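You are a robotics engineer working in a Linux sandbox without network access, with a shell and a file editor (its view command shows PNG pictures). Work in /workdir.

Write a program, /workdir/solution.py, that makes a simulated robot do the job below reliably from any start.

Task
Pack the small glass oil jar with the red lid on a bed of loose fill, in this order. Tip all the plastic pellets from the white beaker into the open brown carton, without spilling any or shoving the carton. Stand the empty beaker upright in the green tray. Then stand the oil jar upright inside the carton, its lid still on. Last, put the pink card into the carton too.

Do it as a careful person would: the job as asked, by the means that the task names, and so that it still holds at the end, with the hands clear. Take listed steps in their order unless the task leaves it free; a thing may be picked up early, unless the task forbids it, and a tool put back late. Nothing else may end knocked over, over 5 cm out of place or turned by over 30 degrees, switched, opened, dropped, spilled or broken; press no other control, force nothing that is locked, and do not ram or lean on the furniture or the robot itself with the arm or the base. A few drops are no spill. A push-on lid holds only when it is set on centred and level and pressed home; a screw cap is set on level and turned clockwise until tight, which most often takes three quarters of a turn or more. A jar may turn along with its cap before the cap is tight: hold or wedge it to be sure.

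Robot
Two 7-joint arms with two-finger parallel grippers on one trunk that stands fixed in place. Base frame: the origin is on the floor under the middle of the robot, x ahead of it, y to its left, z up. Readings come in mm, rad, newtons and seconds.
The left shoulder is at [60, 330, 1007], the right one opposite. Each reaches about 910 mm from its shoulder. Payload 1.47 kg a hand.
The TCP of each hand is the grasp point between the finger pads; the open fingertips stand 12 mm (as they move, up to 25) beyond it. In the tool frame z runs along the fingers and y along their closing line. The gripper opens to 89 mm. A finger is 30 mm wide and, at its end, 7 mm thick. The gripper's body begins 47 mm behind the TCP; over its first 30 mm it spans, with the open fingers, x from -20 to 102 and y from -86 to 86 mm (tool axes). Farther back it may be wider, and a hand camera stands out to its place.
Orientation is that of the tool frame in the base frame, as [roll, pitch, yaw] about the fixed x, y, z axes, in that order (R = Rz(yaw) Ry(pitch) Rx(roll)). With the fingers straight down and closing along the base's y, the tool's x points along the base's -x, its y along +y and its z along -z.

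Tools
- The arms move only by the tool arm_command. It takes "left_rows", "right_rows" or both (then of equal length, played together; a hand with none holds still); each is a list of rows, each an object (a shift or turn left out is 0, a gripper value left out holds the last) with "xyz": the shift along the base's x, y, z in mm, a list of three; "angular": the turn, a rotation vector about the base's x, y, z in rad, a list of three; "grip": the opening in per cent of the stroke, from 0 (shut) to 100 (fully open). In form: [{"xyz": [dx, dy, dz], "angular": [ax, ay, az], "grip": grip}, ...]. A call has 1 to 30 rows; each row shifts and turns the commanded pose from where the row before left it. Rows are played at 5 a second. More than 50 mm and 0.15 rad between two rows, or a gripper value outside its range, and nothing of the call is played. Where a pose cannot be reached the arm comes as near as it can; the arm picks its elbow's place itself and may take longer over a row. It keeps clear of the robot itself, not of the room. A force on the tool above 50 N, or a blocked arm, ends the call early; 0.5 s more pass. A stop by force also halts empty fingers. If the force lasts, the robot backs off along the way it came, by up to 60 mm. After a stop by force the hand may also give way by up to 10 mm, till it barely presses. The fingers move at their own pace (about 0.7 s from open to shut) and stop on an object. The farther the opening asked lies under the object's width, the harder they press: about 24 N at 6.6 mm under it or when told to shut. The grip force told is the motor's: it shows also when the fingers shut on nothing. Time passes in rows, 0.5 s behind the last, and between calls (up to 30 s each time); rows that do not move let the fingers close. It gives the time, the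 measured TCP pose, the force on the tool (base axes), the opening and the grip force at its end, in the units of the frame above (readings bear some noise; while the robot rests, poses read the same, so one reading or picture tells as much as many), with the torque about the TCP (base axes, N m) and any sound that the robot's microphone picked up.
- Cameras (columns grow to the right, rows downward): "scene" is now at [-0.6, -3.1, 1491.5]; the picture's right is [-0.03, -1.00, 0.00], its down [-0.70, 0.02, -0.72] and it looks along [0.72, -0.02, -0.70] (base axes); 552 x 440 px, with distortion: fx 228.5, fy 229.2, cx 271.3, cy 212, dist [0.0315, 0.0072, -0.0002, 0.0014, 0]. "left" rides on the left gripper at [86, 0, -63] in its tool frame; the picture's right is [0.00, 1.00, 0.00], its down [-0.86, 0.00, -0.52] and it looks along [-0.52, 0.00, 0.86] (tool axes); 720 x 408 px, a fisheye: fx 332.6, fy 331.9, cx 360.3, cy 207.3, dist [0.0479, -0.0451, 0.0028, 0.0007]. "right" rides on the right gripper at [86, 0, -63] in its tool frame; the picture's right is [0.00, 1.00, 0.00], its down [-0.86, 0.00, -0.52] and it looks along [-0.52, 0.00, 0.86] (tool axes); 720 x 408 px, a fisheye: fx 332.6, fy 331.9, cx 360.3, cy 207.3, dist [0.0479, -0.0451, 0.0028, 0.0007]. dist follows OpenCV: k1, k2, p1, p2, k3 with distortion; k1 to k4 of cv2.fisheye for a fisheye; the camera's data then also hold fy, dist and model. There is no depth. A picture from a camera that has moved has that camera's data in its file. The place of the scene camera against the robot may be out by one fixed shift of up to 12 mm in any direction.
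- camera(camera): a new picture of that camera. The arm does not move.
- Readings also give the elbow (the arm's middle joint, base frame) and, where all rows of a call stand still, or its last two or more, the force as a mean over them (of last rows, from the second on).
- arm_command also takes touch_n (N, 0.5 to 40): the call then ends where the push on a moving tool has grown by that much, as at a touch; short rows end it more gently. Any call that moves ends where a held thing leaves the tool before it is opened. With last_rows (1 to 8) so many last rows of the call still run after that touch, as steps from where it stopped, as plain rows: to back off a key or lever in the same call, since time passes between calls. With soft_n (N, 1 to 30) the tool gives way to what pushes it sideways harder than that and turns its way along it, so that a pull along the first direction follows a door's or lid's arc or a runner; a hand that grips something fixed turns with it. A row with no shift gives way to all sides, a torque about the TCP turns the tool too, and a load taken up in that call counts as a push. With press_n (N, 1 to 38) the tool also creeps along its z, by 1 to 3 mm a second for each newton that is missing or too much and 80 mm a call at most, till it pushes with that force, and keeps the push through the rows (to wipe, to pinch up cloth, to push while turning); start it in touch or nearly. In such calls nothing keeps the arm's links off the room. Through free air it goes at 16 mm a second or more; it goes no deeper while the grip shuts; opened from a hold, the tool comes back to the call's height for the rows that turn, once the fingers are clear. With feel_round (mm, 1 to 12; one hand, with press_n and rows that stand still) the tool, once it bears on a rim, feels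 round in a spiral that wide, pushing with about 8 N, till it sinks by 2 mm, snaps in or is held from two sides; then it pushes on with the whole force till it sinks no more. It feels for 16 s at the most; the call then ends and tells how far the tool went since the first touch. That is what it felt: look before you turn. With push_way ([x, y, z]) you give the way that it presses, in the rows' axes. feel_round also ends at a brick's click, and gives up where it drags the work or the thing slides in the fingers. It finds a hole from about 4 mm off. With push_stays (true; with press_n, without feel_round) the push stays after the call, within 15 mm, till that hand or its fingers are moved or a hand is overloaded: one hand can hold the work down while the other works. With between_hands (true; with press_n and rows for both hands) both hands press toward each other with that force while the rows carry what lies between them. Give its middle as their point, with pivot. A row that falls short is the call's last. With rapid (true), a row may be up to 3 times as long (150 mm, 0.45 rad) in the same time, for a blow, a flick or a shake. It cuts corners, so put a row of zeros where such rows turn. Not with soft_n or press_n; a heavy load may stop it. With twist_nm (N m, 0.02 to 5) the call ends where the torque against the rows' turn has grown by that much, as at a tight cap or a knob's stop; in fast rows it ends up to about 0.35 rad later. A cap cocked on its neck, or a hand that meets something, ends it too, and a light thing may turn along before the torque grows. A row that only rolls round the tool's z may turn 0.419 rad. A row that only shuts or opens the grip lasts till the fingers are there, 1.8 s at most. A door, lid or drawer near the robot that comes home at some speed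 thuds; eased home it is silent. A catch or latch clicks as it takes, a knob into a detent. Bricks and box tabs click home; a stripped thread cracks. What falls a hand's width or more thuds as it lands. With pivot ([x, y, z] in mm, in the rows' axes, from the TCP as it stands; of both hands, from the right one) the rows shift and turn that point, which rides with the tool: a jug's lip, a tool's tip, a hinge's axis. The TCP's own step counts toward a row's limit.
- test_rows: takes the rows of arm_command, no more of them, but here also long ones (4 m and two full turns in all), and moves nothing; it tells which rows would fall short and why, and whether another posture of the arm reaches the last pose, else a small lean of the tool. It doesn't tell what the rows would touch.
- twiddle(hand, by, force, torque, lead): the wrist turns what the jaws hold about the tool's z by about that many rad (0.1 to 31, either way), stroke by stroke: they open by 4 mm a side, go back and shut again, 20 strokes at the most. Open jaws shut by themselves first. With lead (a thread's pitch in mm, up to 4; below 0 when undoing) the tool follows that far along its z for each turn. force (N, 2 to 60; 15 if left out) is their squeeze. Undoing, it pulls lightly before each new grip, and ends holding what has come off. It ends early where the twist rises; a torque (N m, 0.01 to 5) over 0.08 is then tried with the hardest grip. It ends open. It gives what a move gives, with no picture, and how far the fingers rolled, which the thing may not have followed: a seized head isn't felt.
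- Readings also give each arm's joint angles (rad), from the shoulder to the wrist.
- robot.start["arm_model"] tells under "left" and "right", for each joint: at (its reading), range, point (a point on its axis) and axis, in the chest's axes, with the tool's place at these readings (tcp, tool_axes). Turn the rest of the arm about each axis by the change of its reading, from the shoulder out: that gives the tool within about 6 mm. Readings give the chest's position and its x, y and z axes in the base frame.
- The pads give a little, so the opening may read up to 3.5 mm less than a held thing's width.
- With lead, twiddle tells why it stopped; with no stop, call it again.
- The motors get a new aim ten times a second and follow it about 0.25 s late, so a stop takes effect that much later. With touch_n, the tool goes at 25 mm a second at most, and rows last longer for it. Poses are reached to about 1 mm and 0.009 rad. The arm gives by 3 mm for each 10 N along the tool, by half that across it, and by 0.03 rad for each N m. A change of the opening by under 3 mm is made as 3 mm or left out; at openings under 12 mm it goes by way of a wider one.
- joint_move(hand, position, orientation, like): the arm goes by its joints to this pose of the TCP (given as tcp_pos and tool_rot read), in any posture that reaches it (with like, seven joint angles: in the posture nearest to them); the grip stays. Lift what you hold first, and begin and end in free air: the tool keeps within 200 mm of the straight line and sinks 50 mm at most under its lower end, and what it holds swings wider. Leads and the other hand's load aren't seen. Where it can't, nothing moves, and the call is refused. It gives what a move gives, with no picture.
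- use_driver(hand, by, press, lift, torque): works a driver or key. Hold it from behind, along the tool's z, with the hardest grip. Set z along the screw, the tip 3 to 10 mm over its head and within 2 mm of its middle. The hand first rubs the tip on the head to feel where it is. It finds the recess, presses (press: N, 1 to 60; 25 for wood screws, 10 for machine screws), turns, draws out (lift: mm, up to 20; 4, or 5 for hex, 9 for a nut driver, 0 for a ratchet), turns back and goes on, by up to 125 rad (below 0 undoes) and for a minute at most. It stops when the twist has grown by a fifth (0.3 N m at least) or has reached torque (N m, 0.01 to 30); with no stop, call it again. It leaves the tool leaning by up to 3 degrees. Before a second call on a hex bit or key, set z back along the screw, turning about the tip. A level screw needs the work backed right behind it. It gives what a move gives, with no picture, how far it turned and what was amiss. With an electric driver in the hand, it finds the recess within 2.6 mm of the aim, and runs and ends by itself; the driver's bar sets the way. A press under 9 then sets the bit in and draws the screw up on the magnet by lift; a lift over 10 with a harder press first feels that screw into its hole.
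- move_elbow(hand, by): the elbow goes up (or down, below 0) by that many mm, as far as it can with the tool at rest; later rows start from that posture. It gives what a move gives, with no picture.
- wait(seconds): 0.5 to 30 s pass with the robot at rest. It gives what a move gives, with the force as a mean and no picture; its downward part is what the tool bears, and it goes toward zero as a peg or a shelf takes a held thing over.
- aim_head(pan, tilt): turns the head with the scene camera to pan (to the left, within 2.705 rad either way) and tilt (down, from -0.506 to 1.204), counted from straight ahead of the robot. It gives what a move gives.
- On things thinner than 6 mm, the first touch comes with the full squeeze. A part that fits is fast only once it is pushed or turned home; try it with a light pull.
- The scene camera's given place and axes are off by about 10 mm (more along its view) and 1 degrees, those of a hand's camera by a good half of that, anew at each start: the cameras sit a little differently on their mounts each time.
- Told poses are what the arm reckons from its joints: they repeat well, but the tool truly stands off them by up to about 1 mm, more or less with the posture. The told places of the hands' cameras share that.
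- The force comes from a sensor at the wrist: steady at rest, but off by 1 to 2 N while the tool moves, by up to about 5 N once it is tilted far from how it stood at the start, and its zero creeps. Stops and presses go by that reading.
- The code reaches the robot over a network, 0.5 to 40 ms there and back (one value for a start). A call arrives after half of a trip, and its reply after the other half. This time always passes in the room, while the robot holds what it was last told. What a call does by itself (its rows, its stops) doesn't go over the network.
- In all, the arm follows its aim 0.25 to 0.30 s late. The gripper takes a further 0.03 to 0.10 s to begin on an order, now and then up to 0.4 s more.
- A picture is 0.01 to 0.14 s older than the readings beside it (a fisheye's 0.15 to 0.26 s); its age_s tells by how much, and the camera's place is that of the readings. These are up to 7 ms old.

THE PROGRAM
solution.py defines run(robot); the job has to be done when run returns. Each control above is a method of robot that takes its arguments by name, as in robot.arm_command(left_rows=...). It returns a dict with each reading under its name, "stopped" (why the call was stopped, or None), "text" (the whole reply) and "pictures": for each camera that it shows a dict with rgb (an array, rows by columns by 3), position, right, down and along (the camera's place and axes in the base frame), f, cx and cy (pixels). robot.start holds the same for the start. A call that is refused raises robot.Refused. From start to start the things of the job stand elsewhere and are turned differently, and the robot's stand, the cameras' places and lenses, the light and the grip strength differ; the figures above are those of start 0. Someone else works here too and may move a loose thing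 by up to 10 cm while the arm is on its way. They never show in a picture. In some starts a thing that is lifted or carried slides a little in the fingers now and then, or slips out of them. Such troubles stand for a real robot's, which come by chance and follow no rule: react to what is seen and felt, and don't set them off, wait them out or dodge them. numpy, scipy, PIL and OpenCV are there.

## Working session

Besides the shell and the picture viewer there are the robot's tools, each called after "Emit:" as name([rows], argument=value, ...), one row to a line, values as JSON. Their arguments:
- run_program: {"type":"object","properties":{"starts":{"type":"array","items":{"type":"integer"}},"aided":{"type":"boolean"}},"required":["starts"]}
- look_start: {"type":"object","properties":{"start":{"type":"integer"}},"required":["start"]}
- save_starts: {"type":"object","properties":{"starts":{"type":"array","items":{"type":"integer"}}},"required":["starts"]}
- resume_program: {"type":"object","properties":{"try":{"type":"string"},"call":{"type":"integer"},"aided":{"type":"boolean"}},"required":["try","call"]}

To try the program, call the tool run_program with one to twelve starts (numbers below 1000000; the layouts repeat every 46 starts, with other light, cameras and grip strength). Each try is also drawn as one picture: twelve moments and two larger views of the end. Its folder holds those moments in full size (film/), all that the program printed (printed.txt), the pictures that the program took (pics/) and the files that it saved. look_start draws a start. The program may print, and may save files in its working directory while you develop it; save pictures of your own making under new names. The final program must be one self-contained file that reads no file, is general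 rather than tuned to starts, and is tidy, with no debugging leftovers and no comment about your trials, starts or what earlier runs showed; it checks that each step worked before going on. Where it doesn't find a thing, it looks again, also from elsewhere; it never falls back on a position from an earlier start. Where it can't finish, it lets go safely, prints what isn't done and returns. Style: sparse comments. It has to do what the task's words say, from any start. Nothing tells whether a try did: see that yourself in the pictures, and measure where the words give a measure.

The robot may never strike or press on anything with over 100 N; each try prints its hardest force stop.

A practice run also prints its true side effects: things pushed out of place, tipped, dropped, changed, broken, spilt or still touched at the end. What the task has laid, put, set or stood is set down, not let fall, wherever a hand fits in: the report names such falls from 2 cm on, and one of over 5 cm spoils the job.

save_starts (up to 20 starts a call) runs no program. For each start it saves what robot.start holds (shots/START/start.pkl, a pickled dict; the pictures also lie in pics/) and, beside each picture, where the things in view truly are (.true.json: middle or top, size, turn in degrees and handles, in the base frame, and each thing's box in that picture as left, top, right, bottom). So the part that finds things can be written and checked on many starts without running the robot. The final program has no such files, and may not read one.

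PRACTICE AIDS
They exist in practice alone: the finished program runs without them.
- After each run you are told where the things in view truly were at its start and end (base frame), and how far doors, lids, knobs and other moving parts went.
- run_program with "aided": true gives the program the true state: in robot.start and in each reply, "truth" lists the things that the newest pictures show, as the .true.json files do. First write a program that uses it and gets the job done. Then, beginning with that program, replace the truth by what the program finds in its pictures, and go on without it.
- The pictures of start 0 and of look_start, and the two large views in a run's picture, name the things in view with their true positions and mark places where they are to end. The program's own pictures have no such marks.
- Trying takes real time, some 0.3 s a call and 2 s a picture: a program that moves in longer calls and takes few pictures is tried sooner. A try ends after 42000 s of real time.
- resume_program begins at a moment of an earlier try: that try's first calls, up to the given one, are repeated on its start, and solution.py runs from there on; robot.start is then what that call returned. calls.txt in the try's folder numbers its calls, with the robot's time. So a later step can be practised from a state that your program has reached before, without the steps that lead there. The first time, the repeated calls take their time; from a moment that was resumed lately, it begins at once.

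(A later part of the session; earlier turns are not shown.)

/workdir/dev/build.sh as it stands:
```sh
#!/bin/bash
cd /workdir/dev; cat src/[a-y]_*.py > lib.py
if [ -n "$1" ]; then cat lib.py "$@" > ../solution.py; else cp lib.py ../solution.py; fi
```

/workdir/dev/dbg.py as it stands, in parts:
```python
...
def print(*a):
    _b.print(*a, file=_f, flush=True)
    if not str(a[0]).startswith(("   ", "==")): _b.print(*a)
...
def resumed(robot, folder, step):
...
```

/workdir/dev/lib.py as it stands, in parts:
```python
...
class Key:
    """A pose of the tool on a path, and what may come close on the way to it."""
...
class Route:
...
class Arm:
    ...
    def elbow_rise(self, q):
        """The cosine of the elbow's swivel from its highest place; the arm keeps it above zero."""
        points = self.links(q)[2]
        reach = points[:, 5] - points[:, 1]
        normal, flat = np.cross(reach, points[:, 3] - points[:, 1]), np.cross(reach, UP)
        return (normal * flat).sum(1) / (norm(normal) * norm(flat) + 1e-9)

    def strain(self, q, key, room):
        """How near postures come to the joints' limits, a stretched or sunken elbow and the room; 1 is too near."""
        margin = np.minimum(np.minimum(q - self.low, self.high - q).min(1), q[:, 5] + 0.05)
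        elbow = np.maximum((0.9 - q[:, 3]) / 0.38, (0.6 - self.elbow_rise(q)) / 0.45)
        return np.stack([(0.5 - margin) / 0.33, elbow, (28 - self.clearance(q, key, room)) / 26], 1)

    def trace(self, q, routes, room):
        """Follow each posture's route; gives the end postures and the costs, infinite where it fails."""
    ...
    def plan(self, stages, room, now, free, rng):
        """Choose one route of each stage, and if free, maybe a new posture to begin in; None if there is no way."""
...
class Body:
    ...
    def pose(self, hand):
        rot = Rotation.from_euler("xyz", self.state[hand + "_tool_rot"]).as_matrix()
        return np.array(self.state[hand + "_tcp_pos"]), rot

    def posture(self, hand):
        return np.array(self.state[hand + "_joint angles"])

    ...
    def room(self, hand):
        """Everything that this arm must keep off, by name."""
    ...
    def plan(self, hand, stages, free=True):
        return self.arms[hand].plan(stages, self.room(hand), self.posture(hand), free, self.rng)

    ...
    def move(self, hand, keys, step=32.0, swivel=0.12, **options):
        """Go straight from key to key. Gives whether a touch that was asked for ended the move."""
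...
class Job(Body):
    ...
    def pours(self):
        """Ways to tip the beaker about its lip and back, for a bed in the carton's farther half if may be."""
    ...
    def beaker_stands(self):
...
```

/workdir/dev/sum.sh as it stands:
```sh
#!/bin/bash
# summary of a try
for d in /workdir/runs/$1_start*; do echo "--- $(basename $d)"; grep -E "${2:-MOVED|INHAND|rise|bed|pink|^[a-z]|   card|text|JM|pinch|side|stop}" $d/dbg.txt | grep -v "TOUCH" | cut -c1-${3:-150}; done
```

Emit:
run_program(starts=[9,10,11,12,13,14,15,16,17,18,19,20], aided=true)

```text
start 9: the program ran to its end; ended at 260 s after 147 calls; force stops 0; side effects: none; picture: runs/023_start9/film.png
truly, at the start (base frame, mm): pellet beaker middle [726.0, -166.0, 785.0], turned 48.0 degrees; packing carton middle [474.0, 52.0, 780.0], turned 43.0 degrees; tray middle [856.0, -455.0, 737.0], turned -133.0 degrees; oil jar middle [745.0, 279.0, 782.0], turned 73.0 degrees; lot card middle [575.0, -231.0, 721.0], turned -107.0 degrees
truly, at the end (base frame, mm): pellet beaker middle [863.0, -458.0, 789.0], turned -15.0 degrees; packing carton middle [474.0, 52.0, 780.0], turned 43.0 degrees; tray middle [856.0, -455.0, 737.0], turned -133.0 degrees; oil jar middle [513.0, 86.0, 798.0], turned 79.0 degrees; lot card middle [413.0, 12.0, 726.0], turned -48.0 degrees; lid middle [512.0, 85.0, 864.0], turned 79.0 degrees; brass contact middle [742.0, -7.0, 727.0], turned -142.0 degrees; brass contact middle [792.0, -99.0, 727.0], turned -134.0 degrees
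Done.

start 10: the program ran to its end; ended at 269 s after 158 calls; force stops 0; side effects: none; picture: runs/023_start10/film.png
truly, at the start (base frame, mm): pellet beaker middle [685.0, -174.0, 785.0], turned -10.0 degrees; packing carton middle [511.0, 89.0, 780.0], turned 126.0 degrees; tray middle [796.0, -433.0, 737.0], turned -50.0 degrees; oil jar middle [650.0, 301.0, 782.0], turned -113.0 degrees; lot card middle [511.0, -187.0, 721.0], turned 135.0 degrees
truly, at the end (base frame, mm): pellet beaker middle [801.0, -435.0, 789.0], turned -58.0 degrees; packing carton middle [511.0, 89.0, 780.0], turned 126.0 degrees; tray middle [796.0, -433.0, 737.0], turned -50.0 degrees; oil jar middle [542.0, 35.0, 798.0], turned -157.0 degrees; lot card middle [477.0, 135.0, 726.0], turned -146.0 degrees; lid middle [542.0, 36.0, 864.0], turned -157.0 degrees; brass contact middle [742.0, -7.0, 727.0], turned -142.0 degrees; brass contact middle [802.0, 181.0, 727.0], turned 102.0 degrees; brass contact middle [792.0, -99.0, 727.0], turned -134.0 degrees; brass contact middle [827.0, -7.0, 727.0], turned -135.0 degrees; work lamp plug middle [677.0, 455.0, 860.0], turned 45.0 degrees
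pack_card: the card is not where it was
Done.

start 11: the program ran to its end; ended at 256 s after 149 calls; force stops 0; side effects: none; picture: runs/023_start11/film.png
truly, at the start (base frame, mm): pellet beaker middle [695.0, -46.0, 785.0], turned 45.0 degrees; packing carton middle [570.0, 151.0, 780.0], turned -42.0 degrees; tray middle [781.0, -280.0, 737.0], turned 120.0 degrees; oil jar middle [614.0, 405.0, 782.0], turned 84.0 degrees; lot card middle [509.0, -85.0, 721.0], turned -135.0 degrees
truly, at the end (base frame, mm): pellet beaker middle [785.0, -275.0, 789.0], turned 23.0 degrees; packing carton middle [570.0, 151.0, 780.0], turned -42.0 degrees; tray middle [781.0, -280.0, 737.0], turned 120.0 degrees; oil jar middle [612.0, 106.0, 798.0], turned 69.0 degrees; lot card middle [528.0, 209.0, 726.0], turned -130.0 degrees; lid middle [612.0, 105.0, 864.0], turned 69.0 degrees; brass contact middle [802.0, 252.0, 727.0], turned 102.0 degrees; brass contact middle [827.0, 64.0, 727.0], turned -135.0 degrees; brass contact middle [792.0, -28.0, 727.0], turned -134.0 degrees; brass contact middle [830.0, 291.0, 727.0], turned -54.0 degrees; brass contact middle [872.0, 253.0, 727.0], turned 50.0 degrees; brass contact middle [892.0, 211.0, 727.0], turned -7.0 degrees; work lamp plug middle [677.0, 525.0, 860.0], turned 45.0 degrees
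Done.

start 12: the program ran to its end; ended at 248 s after 150 calls; force stops 0; side effects: none; picture: runs/023_start12/film.png
truly, at the start (base frame, mm): pellet beaker middle [735.0, -124.0, 785.0], turned -147.0 degrees; packing carton middle [451.0, 74.0, 780.0], turned -124.0 degrees; tray middle [799.0, -304.0, 737.0], turned -135.0 degrees; oil jar middle [715.0, 285.0, 782.0], turned -69.0 degrees; lot card middle [617.0, -192.0, 721.0], turned 155.0 degrees
truly, at the end (base frame, mm): pellet beaker middle [806.0, -306.0, 789.0], turned -169.0 degrees; packing carton middle [451.0, 74.0, 780.0], turned -124.0 degrees; tray middle [799.0, -304.0, 737.0], turned -135.0 degrees; oil jar middle [481.0, 124.0, 798.0], turned -76.0 degrees; lot card middle [408.0, 2.0, 726.0], turned -39.0 degrees; lid middle [481.0, 123.0, 865.0], turned -76.0 degrees; brass contact middle [778.0, 28.0, 727.0], turned -142.0 degrees
Done.

start 13: the program ran to its end; ended at 462 s after 318 calls; force stops 0; side effects: lot card on the floor; lot card was dropped, not set down; lot card was let fall 86 cm into its place; picture: runs/023_start13/film.png
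truly, at the start (base frame, mm): pellet beaker middle [588.0, -3.0, 785.0], turned 51.0 degrees; packing carton middle [401.0, 132.0, 780.0], turned -130.0 degrees; tray middle [835.0, -367.0, 737.0], turned 134.0 degrees; oil jar middle [641.0, 244.0, 782.0], turned 168.0 degrees; lot card middle [535.0, -152.0, 721.0], turned 129.0 degrees
truly, at the end (base frame, mm): pellet beaker middle [839.0, -366.0, 789.0], turned -9.0 degrees; packing carton middle [401.0, 132.0, 780.0], turned -130.0 degrees; tray middle [835.0, -367.0, 737.0], turned 134.0 degrees; oil jar middle [437.0, 186.0, 798.0], turned -173.0 degrees; lot card middle [277.0, 274.0, 1.0], turned -58.0 degrees; lid middle [436.0, 187.0, 865.0], turned -173.0 degrees
pack_card: the card was moved
pack_card: stopped (right hand): the held thing left the tool; the commanded pose is now the measured one
pack_card: stopped in row 1 (right hand): the held thing left the tool; the commanded pose is now the measured one
pack_card: the card is nowhere to be seen
pack_card: the card is nowhere to be seen
pack_card: the card is nowhere to be seen
Stopped, as the card is nowhere to be seen. Not done: putting the card into the carton.

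start 14: the program ran to its end; ended at 307 s after 187 calls; force stops 0; side effects: none; picture: runs/023_start14/film.png
truly, at the start (base frame, mm): pellet beaker middle [718.0, -117.0, 785.0], turned -5.0 degrees; packing carton middle [491.0, 39.0, 780.0], turned 22.0 degrees; tray middle [816.0, -322.0, 737.0], turned -53.0 degrees; oil jar middle [752.0, 328.0, 782.0], turned -52.0 degrees; lot card middle [566.0, -164.0, 721.0], turned 37.0 degrees
truly, at the end (base frame, mm): pellet beaker middle [821.0, -318.0, 789.0], turned -28.0 degrees; packing carton middle [491.0, 39.0, 780.0], turned 22.0 degrees; tray middle [816.0, -322.0, 737.0], turned -53.0 degrees; oil jar middle [542.0, 68.0, 798.0], turned -50.0 degrees; lot card middle [452.0, 6.0, 732.0], turned 130.0 degrees; lid middle [542.0, 69.0, 864.0], turned -50.0 degrees; brass contact middle [778.0, 28.0, 727.0], turned -142.0 degrees
pack_card: the jaws missed the card
Done.

start 15: the program ran to its end; ended at 99 s after 69 calls; force stops 0; side effects: pellet jug is still touched; picture: runs/023_start15/film.png
truly, at the start (base frame, mm): pellet beaker middle [703.0, -147.0, 785.0], turned -23.0 degrees; packing carton middle [460.0, 148.0, 780.0], turned -43.0 degrees; tray middle [838.0, -317.0, 737.0], turned 123.0 degrees; oil jar middle [752.0, 384.0, 782.0], turned 22.0 degrees; lot card middle [573.0, -83.0, 721.0], turned 17.0 degrees
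truly, at the end (base frame, mm): pellet beaker middle [378.0, 94.0, 945.0], turned -19.0 degrees; packing carton middle [460.0, 148.0, 780.0], turned -43.0 degrees; tray middle [838.0, -317.0, 737.0], turned 123.0 degrees; oil jar middle [752.0, 384.0, 782.0], turned 22.0 degrees; lot card middle [573.0, -83.0, 721.0], turned 17.0 degrees
pour: the right hand fell short
pour: the right arm finds no clear way
pour: the right arm finds no clear way
pour: the right arm finds no clear way
pour: the right arm finds no clear way
pour: the right arm finds no clear way
Stopped, as the right arm finds no clear way. Not done: tipping the pellets into the carton; standing the beaker in the tray; standing the jar in the carton; putting the card into the carton.

start 16: the program ran to its end; ended at 247 s after 151 calls; force stops 0; side effects: none; picture: runs/023_start16/film.png
truly, at the start (base frame, mm): pellet beaker middle [704.0, -131.0, 785.0], turned 26.0 degrees; packing carton middle [518.0, 62.0, 780.0], turned 82.0 degrees; tray middle [856.0, -381.0, 737.0], turned 112.0 degrees; oil jar middle [692.0, 244.0, 782.0], turned -115.0 degrees; lot card middle [625.0, -223.0, 721.0], turned 155.0 degrees
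truly, at the end (base frame, mm): pellet beaker middle [859.0, -384.0, 789.0], turned -35.0 degrees; packing carton middle [518.0, 62.0, 780.0], turned 82.0 degrees; tray middle [856.0, -381.0, 737.0], turned 112.0 degrees; oil jar middle [516.0, 124.0, 798.0], turned -101.0 degrees; lot card middle [507.0, -20.0, 726.0], turned -12.0 degrees; lid middle [516.0, 125.0, 865.0], turned -101.0 degrees; brass contact middle [778.0, 28.0, 727.0], turned -142.0 degrees; brass contact middle [827.0, -63.0, 727.0], turned -134.0 degrees; brass contact middle [863.0, 28.0, 727.0], turned -135.0 degrees
Done.

start 17: the program ran to its end; ended at 300 s after 180 calls; force stops 0; side effects: none; picture: runs/023_start17/film.png
truly, at the start (base frame, mm): pellet beaker middle [615.0, -72.0, 785.0], turned 164.0 degrees; packing carton middle [491.0, 146.0, 780.0], turned 71.0 degrees; tray middle [791.0, -371.0, 737.0], turned -63.0 degrees; oil jar middle [666.0, 361.0, 782.0], turned -98.0 degrees; lot card middle [503.0, -158.0, 721.0], turned 93.0 degrees
truly, at the end (base frame, mm): pellet beaker middle [796.0, -370.0, 789.0], turned 86.0 degrees; packing carton middle [491.0, 146.0, 780.0], turned 71.0 degrees; tray middle [791.0, -371.0, 737.0], turned -63.0 degrees; oil jar middle [503.0, 203.0, 798.0], turned -133.0 degrees; lot card middle [452.0, 90.0, 726.0], turned 160.0 degrees; lid middle [503.0, 204.0, 864.0], turned -133.0 degrees; brass contact middle [707.0, 28.0, 727.0], turned -142.0 degrees; brass contact middle [767.0, 217.0, 727.0], turned 102.0 degrees; work lamp plug middle [641.0, 490.0, 860.0], turned 45.0 degrees; brass contact middle [792.0, 28.0, 727.0], turned -135.0 degrees; brass contact middle [757.0, -64.0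, 727.0], turned -134.0 degrees; brass contact middle [794.0, 256.0, 727.0], turned -54.0 degrees
pack_card: the card is not where it was
pack_card: the fingers met something before the card
Done.

start 18: the program ran to its end; ended at 262 s after 158 calls; force stops 0; side effects: none; picture: runs/023_start18/film.png
truly, at the start (base frame, mm): pellet beaker middle [636.0, 95.0, 785.0], turned -136.0 degrees; packing carton middle [462.0, 218.0, 780.0], turned 29.0 degrees; tray middle [836.0, -260.0, 737.0], turned -32.0 degrees; oil jar middle [753.0, 449.0, 782.0], turned -86.0 degrees; lot card middle [593.0, -108.0, 721.0], turned -24.0 degrees
truly, at the end (base frame, mm): pellet beaker middle [842.0, -256.0, 789.0], turned 177.0 degrees; packing carton middle [462.0, 218.0, 780.0], turned 29.0 degrees; tray middle [836.0, -260.0, 737.0], turned -32.0 degrees; oil jar middle [520.0, 249.0, 798.0], turned -75.0 degrees; lot card middle [384.0, 229.0, 731.0], turned 35.0 degrees; lid middle [520.0, 249.0, 864.0], turned -75.0 degrees; brass contact middle [742.0, 134.0, 727.0], turned -142.0 degrees
pack_card: the card is not where it was
Done.

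start 19: the program ran to its end; ended at 272 s after 150 calls; force stops 0; side effects: none; picture: runs/023_start19/film.png
truly, at the start (base frame, mm): pellet beaker middle [635.0, -75.0, 785.0], turned -127.0 degrees; packing carton middle [441.0, 168.0, 780.0], turned -134.0 degrees; tray middle [837.0, -378.0, 737.0], turned -127.0 degrees; oil jar middle [584.0, 361.0, 782.0], turned -168.0 degrees; lot card middle [551.0, 6.0, 721.0], turned -130.0 degrees; lid middle [584.0, 361.0, 849.0], turned -168.0 degrees
truly, at the end (base frame, mm): pellet beaker middle [845.0, -379.0, 789.0], turned 164.0 degrees; packing carton middle [441.0, 168.0, 780.0], turned -134.0 degrees; tray middle [837.0, -378.0, 737.0], turned -127.0 degrees; oil jar middle [487.0, 215.0, 798.0], turned 159.0 degrees; lot card middle [388.0, 144.0, 733.0], turned -71.0 degrees; lid middle [487.0, 215.0, 864.0], turned 159.0 degrees; brass contact middle [742.0, 64.0, 727.0], turned -142.0 degrees
Done.

start 20: the program ran to its end; ended at 247 s after 151 calls; force stops 0; side effects: none; picture: runs/023_start20/film.png
truly, at the start (base frame, mm): pellet beaker middle [604.0, 49.0, 785.0], turned 116.0 degrees; packing carton middle [417.0, 151.0, 780.0], turned 42.0 degrees; tray middle [814.0, -342.0, 737.0], turned 139.0 degrees; oil jar middle [783.0, 354.0, 782.0], turned -163.0 degrees; lot card middle [549.0, -131.0, 721.0], turned -132.0 degrees
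truly, at the end (base frame, mm): pellet beaker middle [817.0, -337.0, 789.0], turned 55.0 degrees; packing carton middle [417.0, 151.0, 780.0], turned 42.0 degrees; tray middle [814.0, -342.0, 737.0], turned 139.0 degrees; oil jar middle [465.0, 193.0, 798.0], turned -125.0 degrees; lot card middle [396.0, 104.0, 733.0], turned 166.0 degrees; lid middle [466.0, 193.0, 865.0], turned -125.0 degrees; brass contact middle [742.0, 64.0, 727.0], turned -142.0 degrees
Done.
```

```bash
cd /workdir/dev; ./sum.sh 023 "MOVED|INHAND|^[a-z]|text|JM|stop" 200 | grep -v "INHAND.*tilt [01] tooltilt \(-12\|-90\|-70\|0\) " | cut -c1-210
```

```text
--- 023_start10
   JM 11 left from [0.37, 0.19, -0.34, 1.6, 0.43, 1.79, -2.44] like [0.09, -0.02, -0.14, 1.7, 0.41, 1.77, -1.35] got [0.35, -0.02, -0.4, 1.7, 0.41, 1.77, -1.35]
   INHAND 84 jar [ 1.8  0.1 37.5] tilt 0 tooltilt -89 0 w 55.5
   MOVED 108 arm_command card [ 49. -28.   0.] to [ 560. -215.  721.] tilt 0 yaw 136.0
pack_card: the card is not where it was
   MOVED 129 arm_command card [-27. -29.   0.] to [ 533. -244.  721.] tilt 0 yaw 136.0
   INHAND 153 card [39.6  4.9 49.7] tilt 57 tooltilt -66 -24 w 22.0
   MOVED 154 arm_command card [  5. -10. -31.] to [477. 135. 726.] tilt 0 yaw -146.0
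--- 023_start11
   MOVED 113 arm_command card [-29. -31.   0.] to [ 480. -116.  721.] tilt 0 yaw -135.0
   INHAND 133 card [-16.5   0.4  59.4] tilt 67 tooltilt -23 23 w 2.5
   INHAND 136 card [-21.4  -0.3  64.1] tilt 101 tooltilt -51 -11 w 2.5
   INHAND 144 card [-20.6  -6.2  64.9] tilt 57 tooltilt -50 28 w 22.0
   MOVED 145 arm_command card [-16. -18. -52.] to [528. 209. 726.] tilt 0 yaw -130.0
--- 023_start12
   MOVED 85 arm_command jar [-3.  1.  1.] to [712. 286. 783.] tilt 0 yaw -69.0
   MOVED 118 arm_command card [-32. -31.   0.] to [ 586. -223.  721.] tilt 0 yaw 155.0
   INHAND 145 card [39.7  5.6 43.9] tilt 59 tooltilt -67 -23 w 22.0
   MOVED 146 arm_command card [  8.   6. -31.] to [408.   2. 726.] tilt 0 yaw -39.0
--- 023_start13
   INHAND 47 beaker [-2.7 -0.4  5.2] tilt 70 tooltilt -4 -70 w 82.8
   MOVED 85 arm_command jar [-2.  2.  1.] to [639. 246. 783.] tilt 0 yaw 168.0
   MOVED 110 arm_command card [ 39. -33.   0.] to [ 574. -185.  721.] tilt 0 yaw 129.0
   MOVED 111 arm_command card [ 34. -30.   0.] to [ 608. -215.  721.] tilt 0 yaw 128.0
pack_card: the card was moved
   MOVED 131 arm_command card [-48. -52.   0.] to [ 560. -267.  721.] tilt 0 yaw 130.0
   INHAND 151 card [47.4  0.7 51.4] tilt 117 tooltilt -32 -28 w 2.4
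   INHAND 152 card [46.2  2.4 55.8] tilt 118 tooltilt -57 -33 w 1.6
   INHAND 154 card [214.6 -34.  301. ] tilt 106 tooltilt -67 23 w 0.0
   stop 154 joint_move stopped (right hand): the held thing left the tool []
pack_card: stopped (right hand): the held thing left the tool; the commanded pose is now the measured one
   INHAND 155 card [ 228.8 -320.2  919.1] tilt 0 tooltilt -67 23 w 0.0
   text 155 ['heard: thud, thud']
   stop 157 arm_command stopped in row 1 (right hand): the held thing left the tool [([-0.4, 0.0, -0.3], [0.01, -0.06, 0.0], [342.7, 307.4, 1135.3])]
pack_card: stopped in row 1 (right hand): the held thing left the tool; the commanded pose is now the measured one
pack_card: the card is nowhere to be seen
pack_card: the card is nowhere to be seen
pack_card: the card is nowhere to be seen
--- 023_start14
   JM 67 right from [-0.47, 0.3, 0.16, 1.72, 1.36, 1.23, -1.29] like [-0.6, -0.04, 0.28, 1.82, 1.04, 1.41, -0.32] got [-0.45, -0.04, 0.13, 1.82, 1.04, 1.41, -0.32]
   MOVED 118 arm_command card [-23. -22.   0.] to [ 543. -186.  721.] tilt 0 yaw 37.0
   MOVED 130 arm_command card [30. 42.  0.] to [ 572. -145.  721.] tilt 0 yaw 37.0
pack_card: the jaws missed the card
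   MOVED 155 arm_command card [-34. -34.   0.] to [ 538. -179.  721.] tilt 0 yaw 38.0
   INHAND 181 card [14.6 -5.4 59.9] tilt 57 tooltilt -62 28 w 22.0
   MOVED 182 arm_command card [ 14. -22. -45.] to [455.  16. 733.] tilt 7 yaw 138.0
   MOVED 183 arm_command card [-1. -4. -1.] to [454.  12. 732.] tilt 7 yaw 135.0
--- 023_start15
pour: the right hand fell short
pour: the right arm finds no clear way
pour: the right arm finds no clear way
pour: the right arm finds no clear way
pour: the right arm finds no clear way
pour: the right arm finds no clear way
--- 023_start16
   JM 67 right from [-0.25, 0.27, -0.08, 1.78, 1.68, 1.11, -1.33] like [-0.44, -0.05, 0.1, 1.86, 1.27, 1.33, -0.34] got [-0.24, -0.05, -0.09, 1.86, 1.26, 1.33, -0.34]
   MOVED 116 arm_command card [-17. -19.   0.] to [ 608. -242.  721.] tilt 0 yaw 155.0
   INHAND 146 card [39.4  5.1 46.4] tilt 58 tooltilt -67 -23 w 22.1
   MOVED 147 arm_command card [  4.  10. -31.] to [507. -20. 726.] tilt 0 yaw -12.0
--- 023_start17
   MOVED 110 arm_command card [35. -6.  0.] to [ 538. -164.  721.] tilt 0 yaw 95.0
   MOVED 111 arm_command card [18. -4.  0.] to [ 556. -168.  721.] tilt 0 yaw 95.0
pack_card: the card is not where it was
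   MOVED 131 arm_command card [-47. -49.   0.] to [ 509. -217.  721.] tilt 0 yaw 96.0
pack_card: the fingers met something before the card
   INHAND 175 card [-19.9   4.3  67.8] tilt 56 tooltilt -50 -28 w 22.0
   MOVED 176 arm_command card [ 21.  -8. -52.] to [452.  90. 726.] tilt 0 yaw 160.0
--- 023_start18
   MOVED 108 arm_command card [59. -5.  0.] to [ 652. -113.  721.] tilt 0 yaw -25.0
   MOVED 109 arm_command card [29. -3.  0.] to [ 681. -116.  721.] tilt 0 yaw -24.0
pack_card: the card is not where it was
   MOVED 129 arm_command card [-59. -61.   0.] to [ 622. -176.  721.] tilt 0 yaw -25.0
   INHAND 153 card [41.7  4.1 53.6] tilt 56 tooltilt -67 -23 w 21.9
   MOVED 154 arm_command card [-14. -20. -25.] to [384. 229. 731.] tilt 4 yaw 35.0
--- 023_start19
   JM 66 right from [-0.27, 0.24, -0.06, 1.82, 1.68, 1.13, -1.4] like [-0.44, -0.08, 0.09, 1.89, 1.29, 1.37, -0.46] got [-0.27, -0.08, -0.07, 1.89, 1.28, 1.35, -0.45]
   MOVED 118 arm_command card [ -33. -124.    0.] to [ 518. -117.  721.] tilt 0 yaw -130.0
   MOVED 119 arm_command card [ -7. -22.   0.] to [ 511. -139.  721.] tilt 0 yaw -131.0
   INHAND 145 card [18.1 -1.  69.8] tilt 50 tooltilt -62 -28 w 22.0
   MOVED 146 arm_command card [-18. -33. -39.] to [400. 147. 734.] tilt 0 yaw -71.0
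   MOVED 147 arm_command card [-12.  -3.  -1.] to [388. 144. 733.] tilt 7 yaw -71.0
--- 023_start20
   MOVED 116 arm_command card [-29. -31.   0.] to [ 520. -162.  721.] tilt 0 yaw -132.0
   INHAND 146 card [11.7 -2.1 64.5] tilt 53 tooltilt -62 28 w 22.0
   MOVED 147 arm_command card [-19. -15. -42.] to [402. 109. 733.] tilt 7 yaw 167.0
   MOVED 148 arm_command card [-6. -5.  0.] to [396. 104. 733.] tilt 6 yaw 166.0
--- 023_start9
   JM 67 right from [-0.36, 0.3, -0.03, 1.72, 1.66, 1.1, -1.33] like [-0.5, -0.04, 0.13, 1.82, 1.25, 1.33, -0.37] got [-0.34, -0.04, -0.03, 1.83, 1.25, 1.32, -0.37]
   MOVED 118 arm_command card [-27. -28.   0.] to [ 548. -259.  721.] tilt 0 yaw -107.0
   INHAND 142 card [13.6  4.9 60.9] tilt 57 tooltilt -62 -28 w 22.0
   MOVED 143 arm_command card [ 15. -18. -52.] to [413.  12. 726.] tilt 0 yaw -48.0
```

```bash
cd /workdir/runs; sed -n '/step pour/,$p' 023_start15/dbg.txt | cut -c1-220 | head -50; echo; sed -n '/step pack_card/,$p' 023_start13/dbg.txt | grep -v "   plan.*'direct'\|   plan .*None" | cut -c1-220 | head -75; sed -n 140,158p 023_start13/calls.txt | tr '\n' ';'
```

```text
   step pour at call 16
   grip 17 right 88.8 0.0 [0.0, -0.3, -0.1] [384.3, -306.7, 1165.7]
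   look 19 t=28 from [ 314. -378. 1217.] carton [-2.8  0.6] tray [-2.7 -2.4] beaker [-4.1 -3.6] jar [-3.9 -0.8] card [-1.9 -2.5]
   plan [19, 20, 49] (1.66, [-0.4, 0.4, 1.0, 2.3, -2.2, 1.3, 2.4]) (3.1s)
   look 24 t=38 from [ 555. -120. 1037.] tray [ 2.1 -4.1] beaker [-0.8 -0.1]
   look 27 t=43 from [ 579. -121.  908.] tray [-2.3 -4.8] beaker [-1.3  0.1]
   look 30 t=46 from [ 617. -131.  899.] tray [-3.1 -4.7] beaker [-1. -0.]
   grip 32 right 84.8 25.5 [-0.3, -1.4, -0.8] [700.0, -146.1, 792.6]
   INHAND 33 beaker [-6.3 -0.2  5.3] tilt 0 tooltilt -12 0 w 84.8
   plan [20, 49] (1.29, 'direct') (0.4s)
   look 39 t=60 from [ 323.  384. 1207.] carton [-2.6  0.4] tray [-3.1 -4.7] jar [-3.  -0.6]
pour: the right hand fell short
   plan [20, 49] None (0.0s)
   plan [20, 49] None (0.0s)
   plan [20, 49] None (0.0s)
   plan [20, 49] None (0.0s)
pour: the right arm finds no clear way
   plan [20, 49] None (0.0s)
   plan [20, 49] None (0.0s)
   plan [20, 49] None (0.0s)
   plan [20, 49] None (0.0s)
pour: the right arm finds no clear way
   plan [20, 49] None (0.0s)
   plan [20, 49] None (0.0s)
   plan [20, 49] None (0.0s)
   plan [20, 49] None (0.0s)
pour: the right arm finds no clear way
   plan [20, 49] None (0.0s)
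   plan [20, 49] None (0.0s)
   plan [20, 49] None (0.0s)
   plan [20, 49] None (0.0s)
pour: the right arm finds no clear way
   plan [20, 49] None (0.0s)
   plan [20, 49] None (0.0s)
   plan [20, 49] None (0.0s)
   plan [20, 49] None (0.0s)
pour: the right arm finds no clear way
Stopped, as the right arm finds no clear way. Not done: tipping the pellets into the carton; standing the beaker in the tray; standing the jar in the carton; putting the card into the carton.

   step pack_card at call 101
   look 104 t=166 from [ 332. -377. 1211.] carton [-2.   1.1] tray [-0.2 -0.3] jar [-2.  -0.3] card [-0.8 -2.4]
   look 107 t=170 from [ 514. -184. 1037.] tray [-1.5 -1.4] card [ 0.1 -1.1]
   edge 0.87 -45.0 184.48737341529167
   card [433.   85.7   0. ] -6.326614554865839
   grip 108 right 0.0 22.4 [0.0, -0.1, -0.4] [510.8, -147.4, 940.5]
   plan [42] (2.09, [-0.6, 0.9, 1.7, 2.1, -1.1, 1.0, -0.8]) (0.3s)
   plan [42] (2.04, [-0.6, 1.0, 1.7, 2.1, -1.0, 0.9, -1.1]) (0.3s)
   plan [2] (2.59, [-1.6, 0.8, 1.0, 2.6, 1.4, 0.9, 1.7]) (0.1s)
   plan [2] (2.6, [-1.6, 0.7, 1.0, 2.6, 1.4, 1.0, 1.7]) (0.1s)
   plan [2] (2.59, [-1.5, 0.7, 0.9, 2.6, 1.4, 1.0, 1.8]) (0.1s)
   plan [2] (2.68, [-1.5, 0.7, 1.0, 2.7, 1.5, 1.0, 1.6]) (0.1s)
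   plan [2] (2.58, [-1.5, 0.8, 0.9, 2.5, 1.3, 1.0, 1.8]) (0.1s)
   plan [2] (2.83, [-1.6, 0.7, 1.0, 2.8, 1.5, 1.0, 1.6]) (0.1s)
   plan [2] (2.58, [-1.5, 0.8, 0.9, 2.4, 1.3, 1.0, 1.9]) (0.1s)
   plan [2] (3.08, [-1.6, 0.7, 1.0, 2.8, 1.6, 1.0, 1.5]) (0.1s)
   plan [2] (2.58, [-1.5, 0.8, 0.9, 2.3, 1.3, 1.0, 1.9]) (0.1s)
   plan [2] (2.57, [-1.5, 0.9, 0.9, 2.3, 1.2, 1.0, 2.0]) (0.1s)
   plan [2] (2.57, [-1.4, 0.9, 0.9, 2.2, 1.2, 1.0, 2.0]) (0.1s)
   plan [2] (2.57, [-1.5, 1.0, 0.9, 2.1, 1.1, 1.0, 2.1]) (0.1s)
   plan [2] (2.57, [-1.4, 1.0, 0.9, 2.0, 1.1, 1.0, 2.1]) (0.1s)
   plan [2] (2.57, [-1.4, 1.0, 0.9, 1.9, 1.0, 1.0, 2.2]) (0.1s)
   plan [2] (2.57, [-1.3, 1.1, 0.9, 1.8, 1.0, 1.0, 2.3]) (0.1s)
   MOVED 110 arm_command card [ 39. -33.   0.] to [ 574. -185.  721.] tilt 0 yaw 129.0
   MOVED 111 arm_command card [ 34. -30.   0.] to [ 608. -215.  721.] tilt 0 yaw 128.0
   look 113 t=182 from [ 496. -208.  816.] card [ 0.8 -0.3]
pack_card: the card was moved
   look 119 t=189 from [ 496. -208.  957.] jar [-2.  -0.3] card [-0.2 -0.7]
   look 122 t=193 from [ 584. -244. 1036.] tray [-0.3  0.3] card [ 1.  -1.9]
   edge 0.88 -45.0 184.9873734152917
   card [530.3  92.3   0. ] -7.024789314760389
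   grip 123 right 0.0 22.6 [-0.1, 0.0, -0.4] [567.5, -210.9, 939.9]
   plan [42] (1.99, [-0.6, 0.8, 1.7, 2.1, -1.1, 0.9, -0.9]) (0.3s)
   plan [42] (2.2, [-0.6, 1.1, 1.7, 2.1, -1.1, 1.0, -1.0]) (0.3s)
   plan [2] (2.56, [-0.6, 0.4, 0.0, 2.5, 1.9, 1.5, 1.7]) (0.1s)
   plan [2] (2.53, [-1.5, 0.7, 0.9, 2.5, 1.7, 1.0, 1.6]) (0.1s)
   plan [2] (2.52, [-1.6, 0.9, 1.0, 2.5, 1.6, 0.8, 1.6]) (0.1s)
   plan [2] (2.53, [-1.6, 0.8, 1.0, 2.6, 1.7, 0.9, 1.5]) (0.1s)
   plan [2] (2.52, [-1.4, 0.8, 0.9, 2.4, 1.7, 1.0, 1.7]) (0.1s)
   plan [2] (2.55, [-1.5, 0.6, 0.9, 2.7, 1.8, 1.1, 1.5]) (0.1s)
   plan [2] (2.53, [-1.0, 0.6, 0.5, 2.3, 1.8, 1.3, 1.8]) (0.1s)
   plan [2] (2.61, [-1.7, 0.8, 1.1, 2.7, 1.8, 0.9, 1.4]) (0.1s)
   plan [2] (2.74, [-1.5, 0.7, 1.0, 2.6, 1.5, 1.0, 1.7]) (0.1s)
   plan [2] (2.51, [-1.5, 1.0, 1.0, 2.2, 1.5, 0.8, 1.8]) (0.1s)
   plan [2] (2.83, [-1.5, 0.6, 1.0, 2.7, 1.5, 1.1, 1.6]) (0.1s)
   plan [2] (2.98, [-1.7, 0.8, 1.1, 2.8, 1.5, 0.9, 1.6]) (0.1s)
   plan [2] (3.41, [-1.5, 0.6, 1.0, 2.8, 1.6, 1.1, 1.5]) (0.1s)
   plan [2] (2.51, [-1.4, 0.9, 0.9, 2.1, 1.5, 0.9, 1.9]) (0.1s)
   plan [2] (2.51, [-1.5, 1.0, 1.0, 2.1, 1.4, 0.8, 1.9]) (0.1s)
   look 128 t=205 from [ 629. -287.  815.] card [ 0.8 -0.1]
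   stop 129 arm_command stopped in row 9 (right hand): TOUCH [([-0.2, 0.1, 0.2], [-0.02, -0.01, 0.0], [619.1, -206.7, 746.8])]
   MOVED 131 arm_command card [-48. -52.   0.] to [ 560. -267.  721.] tilt 0 yaw 130.0
   look 136 t=219 from [ 586. -244. 1037.] card [-0. -2.]
   edge 0.57 -45.0 184.9873734152917
   card [531.8  20.    0. ] -4.401139815536693
   plan [2] (2.62, [-1.3, 0.6, 0.8, 2.5, 1.7, 1.1, 1.7]) (0.1s)
   pinch (np.float64(76.0), np.float64(127.0), -90, 0) [39.5 -0.  86.6] 2.624264678598654
   grip 137 right 30.0 0.2 [-0.2, 0.1, -0.8] [570.3, -210.3, 940.9]
   plan [1] (2.97, [-1.2, 0.6, 0.7, 2.5, 1.7, 1.2, 1.7]) (0.1s)
   look 142 t=226 from [ 430. -326.  841.] card [-0.2 -1.6]
   grip 145 right 2.4 24.0 [-0.3, 0.2, -1.0] [547.4, -330.8, 721.8]
   INHAND 146 card [40.5  0.1 50.3] tilt 0 tooltilt 0 90 w 2.4
   plan [42] (2.03, [-0.6, 0.7, 1.7, 2.1, -0.9, 0.9, -0.9]) (0.4s)
   INHAND 151 card [47.4  0.7 51.4] tilt 117 tooltilt -32 -28 w 2.4
   INHAND 152 card [46.2  2.4 55.8] tilt 118 tooltilt -57 -33 w 1.6
   INHAND 154 card [214.6 -34.  301. ] tilt 106 tooltilt -67 23 w 0.0
   stop 154 joint_move stopped (right hand): the held thing left the tool []
pack_card: stopped (right hand): the held thing left the tool; the commanded pose is now the measured one
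   INHAND 155 card [ 228.8 -320.2  919.1] tilt 0 tooltilt -67 23 w 0.0
   text 155 ['heard: thud, thud']
   stop 157 arm_command stopped in row 1 (right hand): the held thing left the tool [([-0.4, 0.0, -0.3], [0.01, -0.06, 0.0], [342.7, 307.4, 1135.3])]
pack_card: stopped in row 1 (right hand): the held thing left the tool; the commanded pose is now the measured one
   look 162 t=254 from [ 323.  108. 1027.] carton [-1.2  1.3] jar [1.9 1.7]
   look 164 t=256 from [ 320.  380. 1209.] carton [-1.2  1.3] jar [1.9 1.7]
   plan [3] (0.28, [-0.9, 0.5, 1.4, 1.3, -0.2, 2.0, -2.3]) (0.1s)
140 224.9 s joint_move;141 225.9 s wait;142 226.0 s camera;143 228.6 s arm_command;144 231.2 s arm_command;145 232.5 s arm_command;146 233.7 s arm_command;147 237.0 s arm_command;148 238.0 s wait;149 238.0 s camera;150 241.3 s joint_move;151 242.9 s joint_move;152 244.6 s joint_move;153 246.1 s joint_move;154 247.8 s joint_move;155 248.8 s wait;156 249.8 s wait;157 250.2 s arm_command;158 251.2 s wait;
```

```bash
cd /workdir/runs; sed -n '/step pack_card/,$p' 023_start17/dbg.txt | grep -v "   plan" | cut -c1-250;  sed -n '/step pack_card/,$p' 023_start14/dbg.txt | grep -v "   plan" | cut -c1-250; grep -h "INHAND.*\(beaker\|jar\)" 023_start*/dbg.txt | cut -c1-100
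```

```text
   step pack_card at call 101
   look 104 t=164 from [ 322. -379. 1211.] carton [-1.4  0.2] tray [3.9 3.9] beaker [-1.4 -1.1] jar [ 0.2 -0.5] tilt1 card [3.  1.7]
   look 107 t=168 from [ 505. -158. 1039.] tray [1.  2.4] card [1.4 1.5]
   edge 0.77 -45.0 187.41329043358718
   card [354.2  58.6   0. ] -42.101170347992166
   grip 108 right 0.0 20.6 [0.0, 0.1, 0.0] [509.7, -119.5, 940.4]
   MOVED 110 arm_command card [35. -6.  0.] to [ 538. -164.  721.] tilt 0 yaw 95.0
   MOVED 111 arm_command card [18. -4.  0.] to [ 556. -168.  721.] tilt 0 yaw 95.0
   look 113 t=184 from [ 456. -207.  816.]
pack_card: the card is not where it was
   look 119 t=191 from [ 456. -207.  959.] carton [-1.4  0.2] card [2.1 1.3]
   look 122 t=194 from [ 528. -197. 1040.] tray [1.2 1.5] card [2.1 1. ]
   edge 0.87 -45.0 187.91329043358724
   card [399.5  88.6   0. ] -39.85381826600225
   grip 123 right 0.0 20.2 [-0.1, 0.0, 0.1] [536.6, -159.9, 940.7]
   look 128 t=209 from [ 509. -218.  816.] card [2.4 0.7]
   stop 129 arm_command stopped in row 7 (right hand): TOUCH [([0.0, -0.2, 0.4], [0.0, 0.0, 0.0], [569.0, -156.0, 746.9])]
   MOVED 131 arm_command card [-47. -49.   0.] to [ 509. -217.  721.] tilt 0 yaw 96.0
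   look 136 t=223 from [ 529. -197. 1041.] tray [1.1 1.3] card [1.7 1.2]
   edge 0.64 -45.0 187.91329043358724
   card [399.8  19.9   0. ] -39.202746864496156
   pinch (np.float64(127.0), np.float64(76.0), 90, 30) [-51.4   0.  120.2] 3.0519878293148475
   grip 137 right 29.9 0.1 [-0.1, -0.1, 0.0] [536.4, -160.0, 941.7]
   look 143 t=232 from [ 540. -404.  853.] card [-0.7 -1.1]
   stop 145 arm_command stopped in row 12 (right hand): TOUCH [([1.4, -1.9, -0.2], [0.07, -0.03, 0.35], [499.4, -285.7, 721.0])]
pack_card: the fingers met something before the card
   look 153 t=248 from [ 539. -405.  854.] card [-0.6 -1.1]
   look 156 t=253 from [ 526. -199. 1042.] card [ 1.5 -0.9]
   edge 0.6 -45.24999999999999 184.91331899142503
   card [401.   21.3   0. ] -38.29272712187959
   pinch (np.float64(127.0), np.float64(76.0), 90, 30) [-51.4   0.  122.4] 2.5546735180400084
   grip 157 right 29.9 0.1 [0.2, -0.6, -0.4] [535.4, -225.4, 939.0]
   look 160 t=263 from [ 541. -406.  854.] card [-0.5 -1.1]
   grip 163 right 2.4 23.9 [1.8, -1.2, -0.6] [500.2, -286.5, 723.1]
   INHAND 164 card [-20.4  -0.9  67.1] tilt 0 tooltilt 0 -90 w 2.4
   look 170 t=280 from [ 319.  382. 1214.] carton [-1.4  0.2] jar [ 0.2 -0.5] tilt1
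   stop 174 arm_command stopped in row 26 (right hand): TOUCH [([0.4, -0.3, 0.2], [0.03, 0.05, 0.02], [452.5, 72.8, 840.5])]
   card rise 0.32666897559556674
   INHAND 175 card [-19.9   4.3  67.8] tilt 56 tooltilt -50 -28 w 22.0
   grip 175 right 22.0 0.0 [0.2, -0.4, -0.2] [452.5, 72.8, 840.5]
   MOVED 176 arm_command card [ 21.  -8. -52.] to [452.  90. 726.] tilt 0 yaw 160.0
   look 180 t=300 from [ 489.  145. 1111.] carton [-1.1 -2.2] jar [0.4 1.1] tilt1
   pink 0.607727834904683
Done.
   step pack_card at call 101
   look 106 t=170 from [ 317. -381. 1214.] carton [0.6 1.2] tray [2.1 2.2] beaker [-0.1 -0.4] jar [0.3 1.8] card [2.8 1.2]
   look 109 t=175 from [ 556. -174. 1045.] card [-0.7  0.8]
   edge 0.71 -44.74999999999999 236.50939178412773
   card [350.4  47.9   0. ] 81.8230845363744
   grip 110 right 0.0 23.0 [0.1, -0.1, -0.4] [546.8, -135.6, 941.2]
   look 115 t=189 from [ 574. -239.  822.] card [-0.9  0.9]
   stop 116 arm_command stopped in row 9 (right hand): TOUCH [([0.0, 0.1, 0.2], [0.0, 0.02, 0.01], [577.1, -152.2, 747.3])]
   MOVED 118 arm_command card [-23. -22.   0.] to [ 543. -186.  721.] tilt 0 yaw 37.0
   look 123 t=201 from [ 560. -163. 1044.] tray [-0.9  0.2] beaker [-0.1 -0.4] card [0.3 0.6]
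   edge 0.67 -44.74999999999999 235.99637717172743
   card [350.4  15.7   0. ] 82.30642517510631
   pinch (np.float64(127.0), np.float64(76.0), -90, 0) [ 14.   -0.  123.3] 2.737050479860227
   grip 124 right 30.0 0.0 [-0.2, -0.1, -0.6] [570.8, -126.1, 941.1]
   look 129 t=209 from [ 367. -230.  855.] card [ 0.7 -0.7]
   MOVED 130 arm_command card [30. 42.  0.] to [ 572. -145.  721.] tilt 0 yaw 37.0
   grip 132 right 0.0 22.5 [-0.2, 0.1, -0.7] [502.9, -233.6, 721.7]
   grip 133 right 30.0 0.0 [-0.3, 0.1, -0.5] [502.9, -233.6, 721.7]
pack_card: the jaws missed the card
   look 141 t=227 from [ 366. -229.  854.] card [-0.3 -0.9]
   look 146 t=233 from [ 555. -160. 1045.] card [-0.9  0.2]
   edge 0.72 -44.74999999999999 235.96305349106422
   card [341.6  65.5   0. ] 82.2151805550256
   grip 147 right 0.0 22.6 [-0.2, 0.1, -0.2] [544.8, -122.6, 941.3]
   look 152 t=247 from [ 580. -221.  822.] card [-1.1  0.9]
   stop 153 arm_command stopped in row 9 (right hand): TOUCH [([-0.3, -0.1, 0.2], [0.01, -0.02, 0.0], [582.2, -134.3, 747.0])]
   MOVED 155 arm_command card [-34. -34.   0.] to [ 538. -179.  721.] tilt 0 yaw 38.0
   look 160 t=260 from [ 554. -157. 1045.] tray [-0.7  0.5] beaker [-0.1 -0.4] card [0.1 0.7]
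   edge 0.63 -44.74999999999999 235.95789610682615
   card [341.7  18.5   0. ] 83.01399355293754
   pinch (np.float64(127.0), np.float64(76.0), -90, 0) [ 14.   -0.  123.3] 2.7281661103080417
   grip 161 right 30.0 0.1 [-0.2, -0.1, -0.4] [563.5, -120.5, 941.1]
   look 166 t=267 from [ 363. -224.  855.] card [ 0.8 -0.6]
   grip 169 right 2.4 24.2 [-0.1, 0.5, -0.5] [500.2, -226.8, 722.1]
   INHAND 170 card [14.2  0.1 59.2] tilt 0 tooltilt 0 90 w 2.4
   look 176 t=286 from [ 321.  378. 1207.] carton [0.6 1.2] tray [-0.7  0.5] jar [0.3 1.8]
   stop 180 arm_command stopped in row 26 (right hand): TOUCH [([-0.1, 0.1, 0.2], [0.07, 0.03, -0.02], [468.6, 35.0, 833.3])]
   card rise 0.5422892449039409
   INHAND 181 card [14.6 -5.4 59.9] tilt 57 tooltilt -62 28 w 22.0
   grip 181 right 22.0 0.1 [-0.1, 0.0, -0.2] [468.6, 34.9, 833.3]
   MOVED 182 arm_command card [ 14. -22. -45.] to [455.  16. 733.] tilt 7 yaw 138.0
   MOVED 183 arm_command card [-1. -4. -1.] to [454.  12. 732.] tilt 7 yaw 135.0
   look 187 t=307 from [ 489.   38. 1114.] carton [-0.6  0.8] jar [0.8 2.5]
   pink 0.738765686515748
Done.
   INHAND 35 beaker [-6.5  0.5  5.4] tilt 0 tooltilt -12 0 w 84.8
   INHAND 84 jar [ 1.8  0.1 37.5] tilt 0 tooltilt -89 0 w 55.5
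   INHAND 95 jar [ 1.4  1.5 35.1] tilt 1 tooltilt -90 0 w 76.5
   INHAND 34 beaker [-6.1 -0.2  6.3] tilt 0 tooltilt -12 0 w 83.9
   INHAND 38 beaker [-2.8 -0.5  5.6] tilt 0 tooltilt -12 0 w 82.8
   INHAND 53 beaker [1.5 0.1 4.9] tilt 0 tooltilt -12 0 w 82.4
   INHAND 60 beaker [-1.1 -0.   6.5] tilt 0 tooltilt -12 0 w 88.9
   INHAND 83 jar [-2.6  0.3 36.2] tilt 0 tooltilt -90 0 w 55.4
   INHAND 35 beaker [-6.5  0.5  4.7] tilt 0 tooltilt -12 0 w 84.7
   INHAND 86 jar [-0.2 -0.2 35.4] tilt 0 tooltilt -90 0 w 55.7
   INHAND 97 jar [ 2.  -1.3 34. ] tilt 1 tooltilt -90 0 w 76.0
   INHAND 34 beaker [-6.1  0.1  6. ] tilt 0 tooltilt -12 0 w 83.2
   INHAND 47 beaker [-2.7 -0.4  5.2] tilt 70 tooltilt -4 -70 w 82.8
   INHAND 53 beaker [ 2.  -0.3  4.3] tilt 0 tooltilt -12 0 w 82.0
   INHAND 58 beaker [ 7.5 -0.1  2.7] tilt 0 tooltilt -12 0 w 81.6
   INHAND 86 jar [-1.9  0.  36.7] tilt 0 tooltilt -90 0 w 55.6
   INHAND 35 beaker [-6.6 -0.   5. ] tilt 0 tooltilt -12 0 w 84.0
   INHAND 86 jar [-14.1  -0.3  34.3] tilt 0 tooltilt -70 0 w 55.2
   INHAND 33 beaker [-6.3 -0.2  5.3] tilt 0 tooltilt -12 0 w 84.8
   INHAND 35 beaker [-5.6  0.2  5.8] tilt 0 tooltilt -12 0 w 85.3
   INHAND 84 jar [-1.4 -0.4 37.1] tilt 0 tooltilt -90 0 w 55.1
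   INHAND 35 beaker [-6.3  0.4  4.9] tilt 0 tooltilt -12 0 w 84.7
   INHAND 86 jar [-2.2 -0.  36.7] tilt 0 tooltilt -90 0 w 54.8
   INHAND 33 beaker [-5.8 -0.   5.1] tilt 0 tooltilt -12 0 w 83.7
   INHAND 84 jar [-14.6  -0.   34.8] tilt 0 tooltilt -70 0 w 55.6
   INHAND 95 jar [-13.4   1.8  33.2] tilt 1 tooltilt -70 0 w 75.9
   INHAND 34 beaker [-6.9 -0.3  5.4] tilt 0 tooltilt -12 0 w 84.8
   INHAND 88 jar [ 0.4  0.3 36.5] tilt 0 tooltilt -90 0 w 55.2
   INHAND 34 beaker [-5.9 -0.3  6.1] tilt 0 tooltilt -12 0 w 85.3
   INHAND 86 jar [-14.1   0.8  34.4] tilt 0 tooltilt -70 0 w 55.6
   INHAND 97 jar [-14.9   1.5  31.7] tilt 1 tooltilt -70 0 w 76.0
   INHAND 35 beaker [-6.5 -0.2  5.9] tilt 0 tooltilt -12 0 w 85.2
   INHAND 86 jar [13.7 -0.4 33.7] tilt 0 tooltilt -70 0 w 55.5
```

```bash
cd /workdir/runs/023_start15; ls; sed -n 30,50p calls.txt | tr '\n' ';'; grep -c . printed.txt; cat > /workdir/dev/x8.py <<'EOF'

def run(robot):
    np.set_printoptions(precision=2)
    job = resumed(robot, "023_start15", "pour"); arm = job.arms["right"]; job.held["right"] = "beaker"
    def show(tag):
        q = job.posture("right"); print("   X", tag, q, job.pose("right")[0], "rise", arm.elbow_rise(q[None]), job.state["right_elbow"], arm.strain(q[None], Key(*job.pose("right")), job.room("right")))
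    show("start")
    best = job.plan("right", [job.pours(), job.beaker_stands()], False)
    keys = best[3][0].keys; q = job.posture("right")[None]
    for k in keys[:5]:
        q, c = arm.trace(q, [Route([k])], job.room("right")); print("   pred", q[0], c)
        try: job.move("right", [k], step=8, swivel=0.07)
        except Trouble as e: print("   X", e, job.state["text"][-600:])
        show("key")
EOF
cd /workdir/dev; ./build.sh dbg.py x8.py
```

```text
calls.txt
dbg.txt
film
film.png
pics
printed.txt
solution.py
state_pour.pkl
state_survey.pkl
30 45.7 s camera;31 47.6 s arm_command;32 49.3 s arm_command;33 50.6 s arm_command;34 53.6 s arm_command;35 54.6 s wait;36 54.6 s camera;37 58.7 s arm_command;38 59.7 s wait;39 59.7 s camera;40 61.2 s wait;41 61.2 s camera;42 65.4 s arm_command;43 74.3 s arm_command;44 75.0 s arm_command;45 76.1 s wait;46 77.1 s wait;47 79.3 s arm_command;48 81.4 s arm_command;49 83.6 s arm_command;50 84.6 s wait;7
```

Emit:
resume_program(try="023_start15", call=36, aided=true)

```text
start 15: the program ran to its end; ended at 75 s after 6 calls; force stops 0; side effects: pellet jug tipped; pellet jug is still touched; picture: runs/024_start15/film.png
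truly, at the start (base frame, mm): pellet beaker middle [703.0, -147.0, 785.0], turned -23.0 degrees; packing carton middle [460.0, 148.0, 780.0], turned -43.0 degrees; tray middle [838.0, -317.0, 737.0], turned 123.0 degrees; oil jar middle [752.0, 384.0, 782.0], turned 22.0 degrees; lot card middle [573.0, -83.0, 721.0], turned 17.0 degrees
truly, at the end (base frame, mm): pellet beaker middle [371.0, 73.0, 936.0], turned -19.0 degrees; packing carton middle [460.0, 148.0, 780.0], turned -43.0 degrees; tray middle [838.0, -317.0, 737.0], turned 123.0 degrees; oil jar middle [752.0, 384.0, 782.0], turned 22.0 degrees; lot card middle [573.0, -83.0, 721.0], turned 17.0 degrees
```

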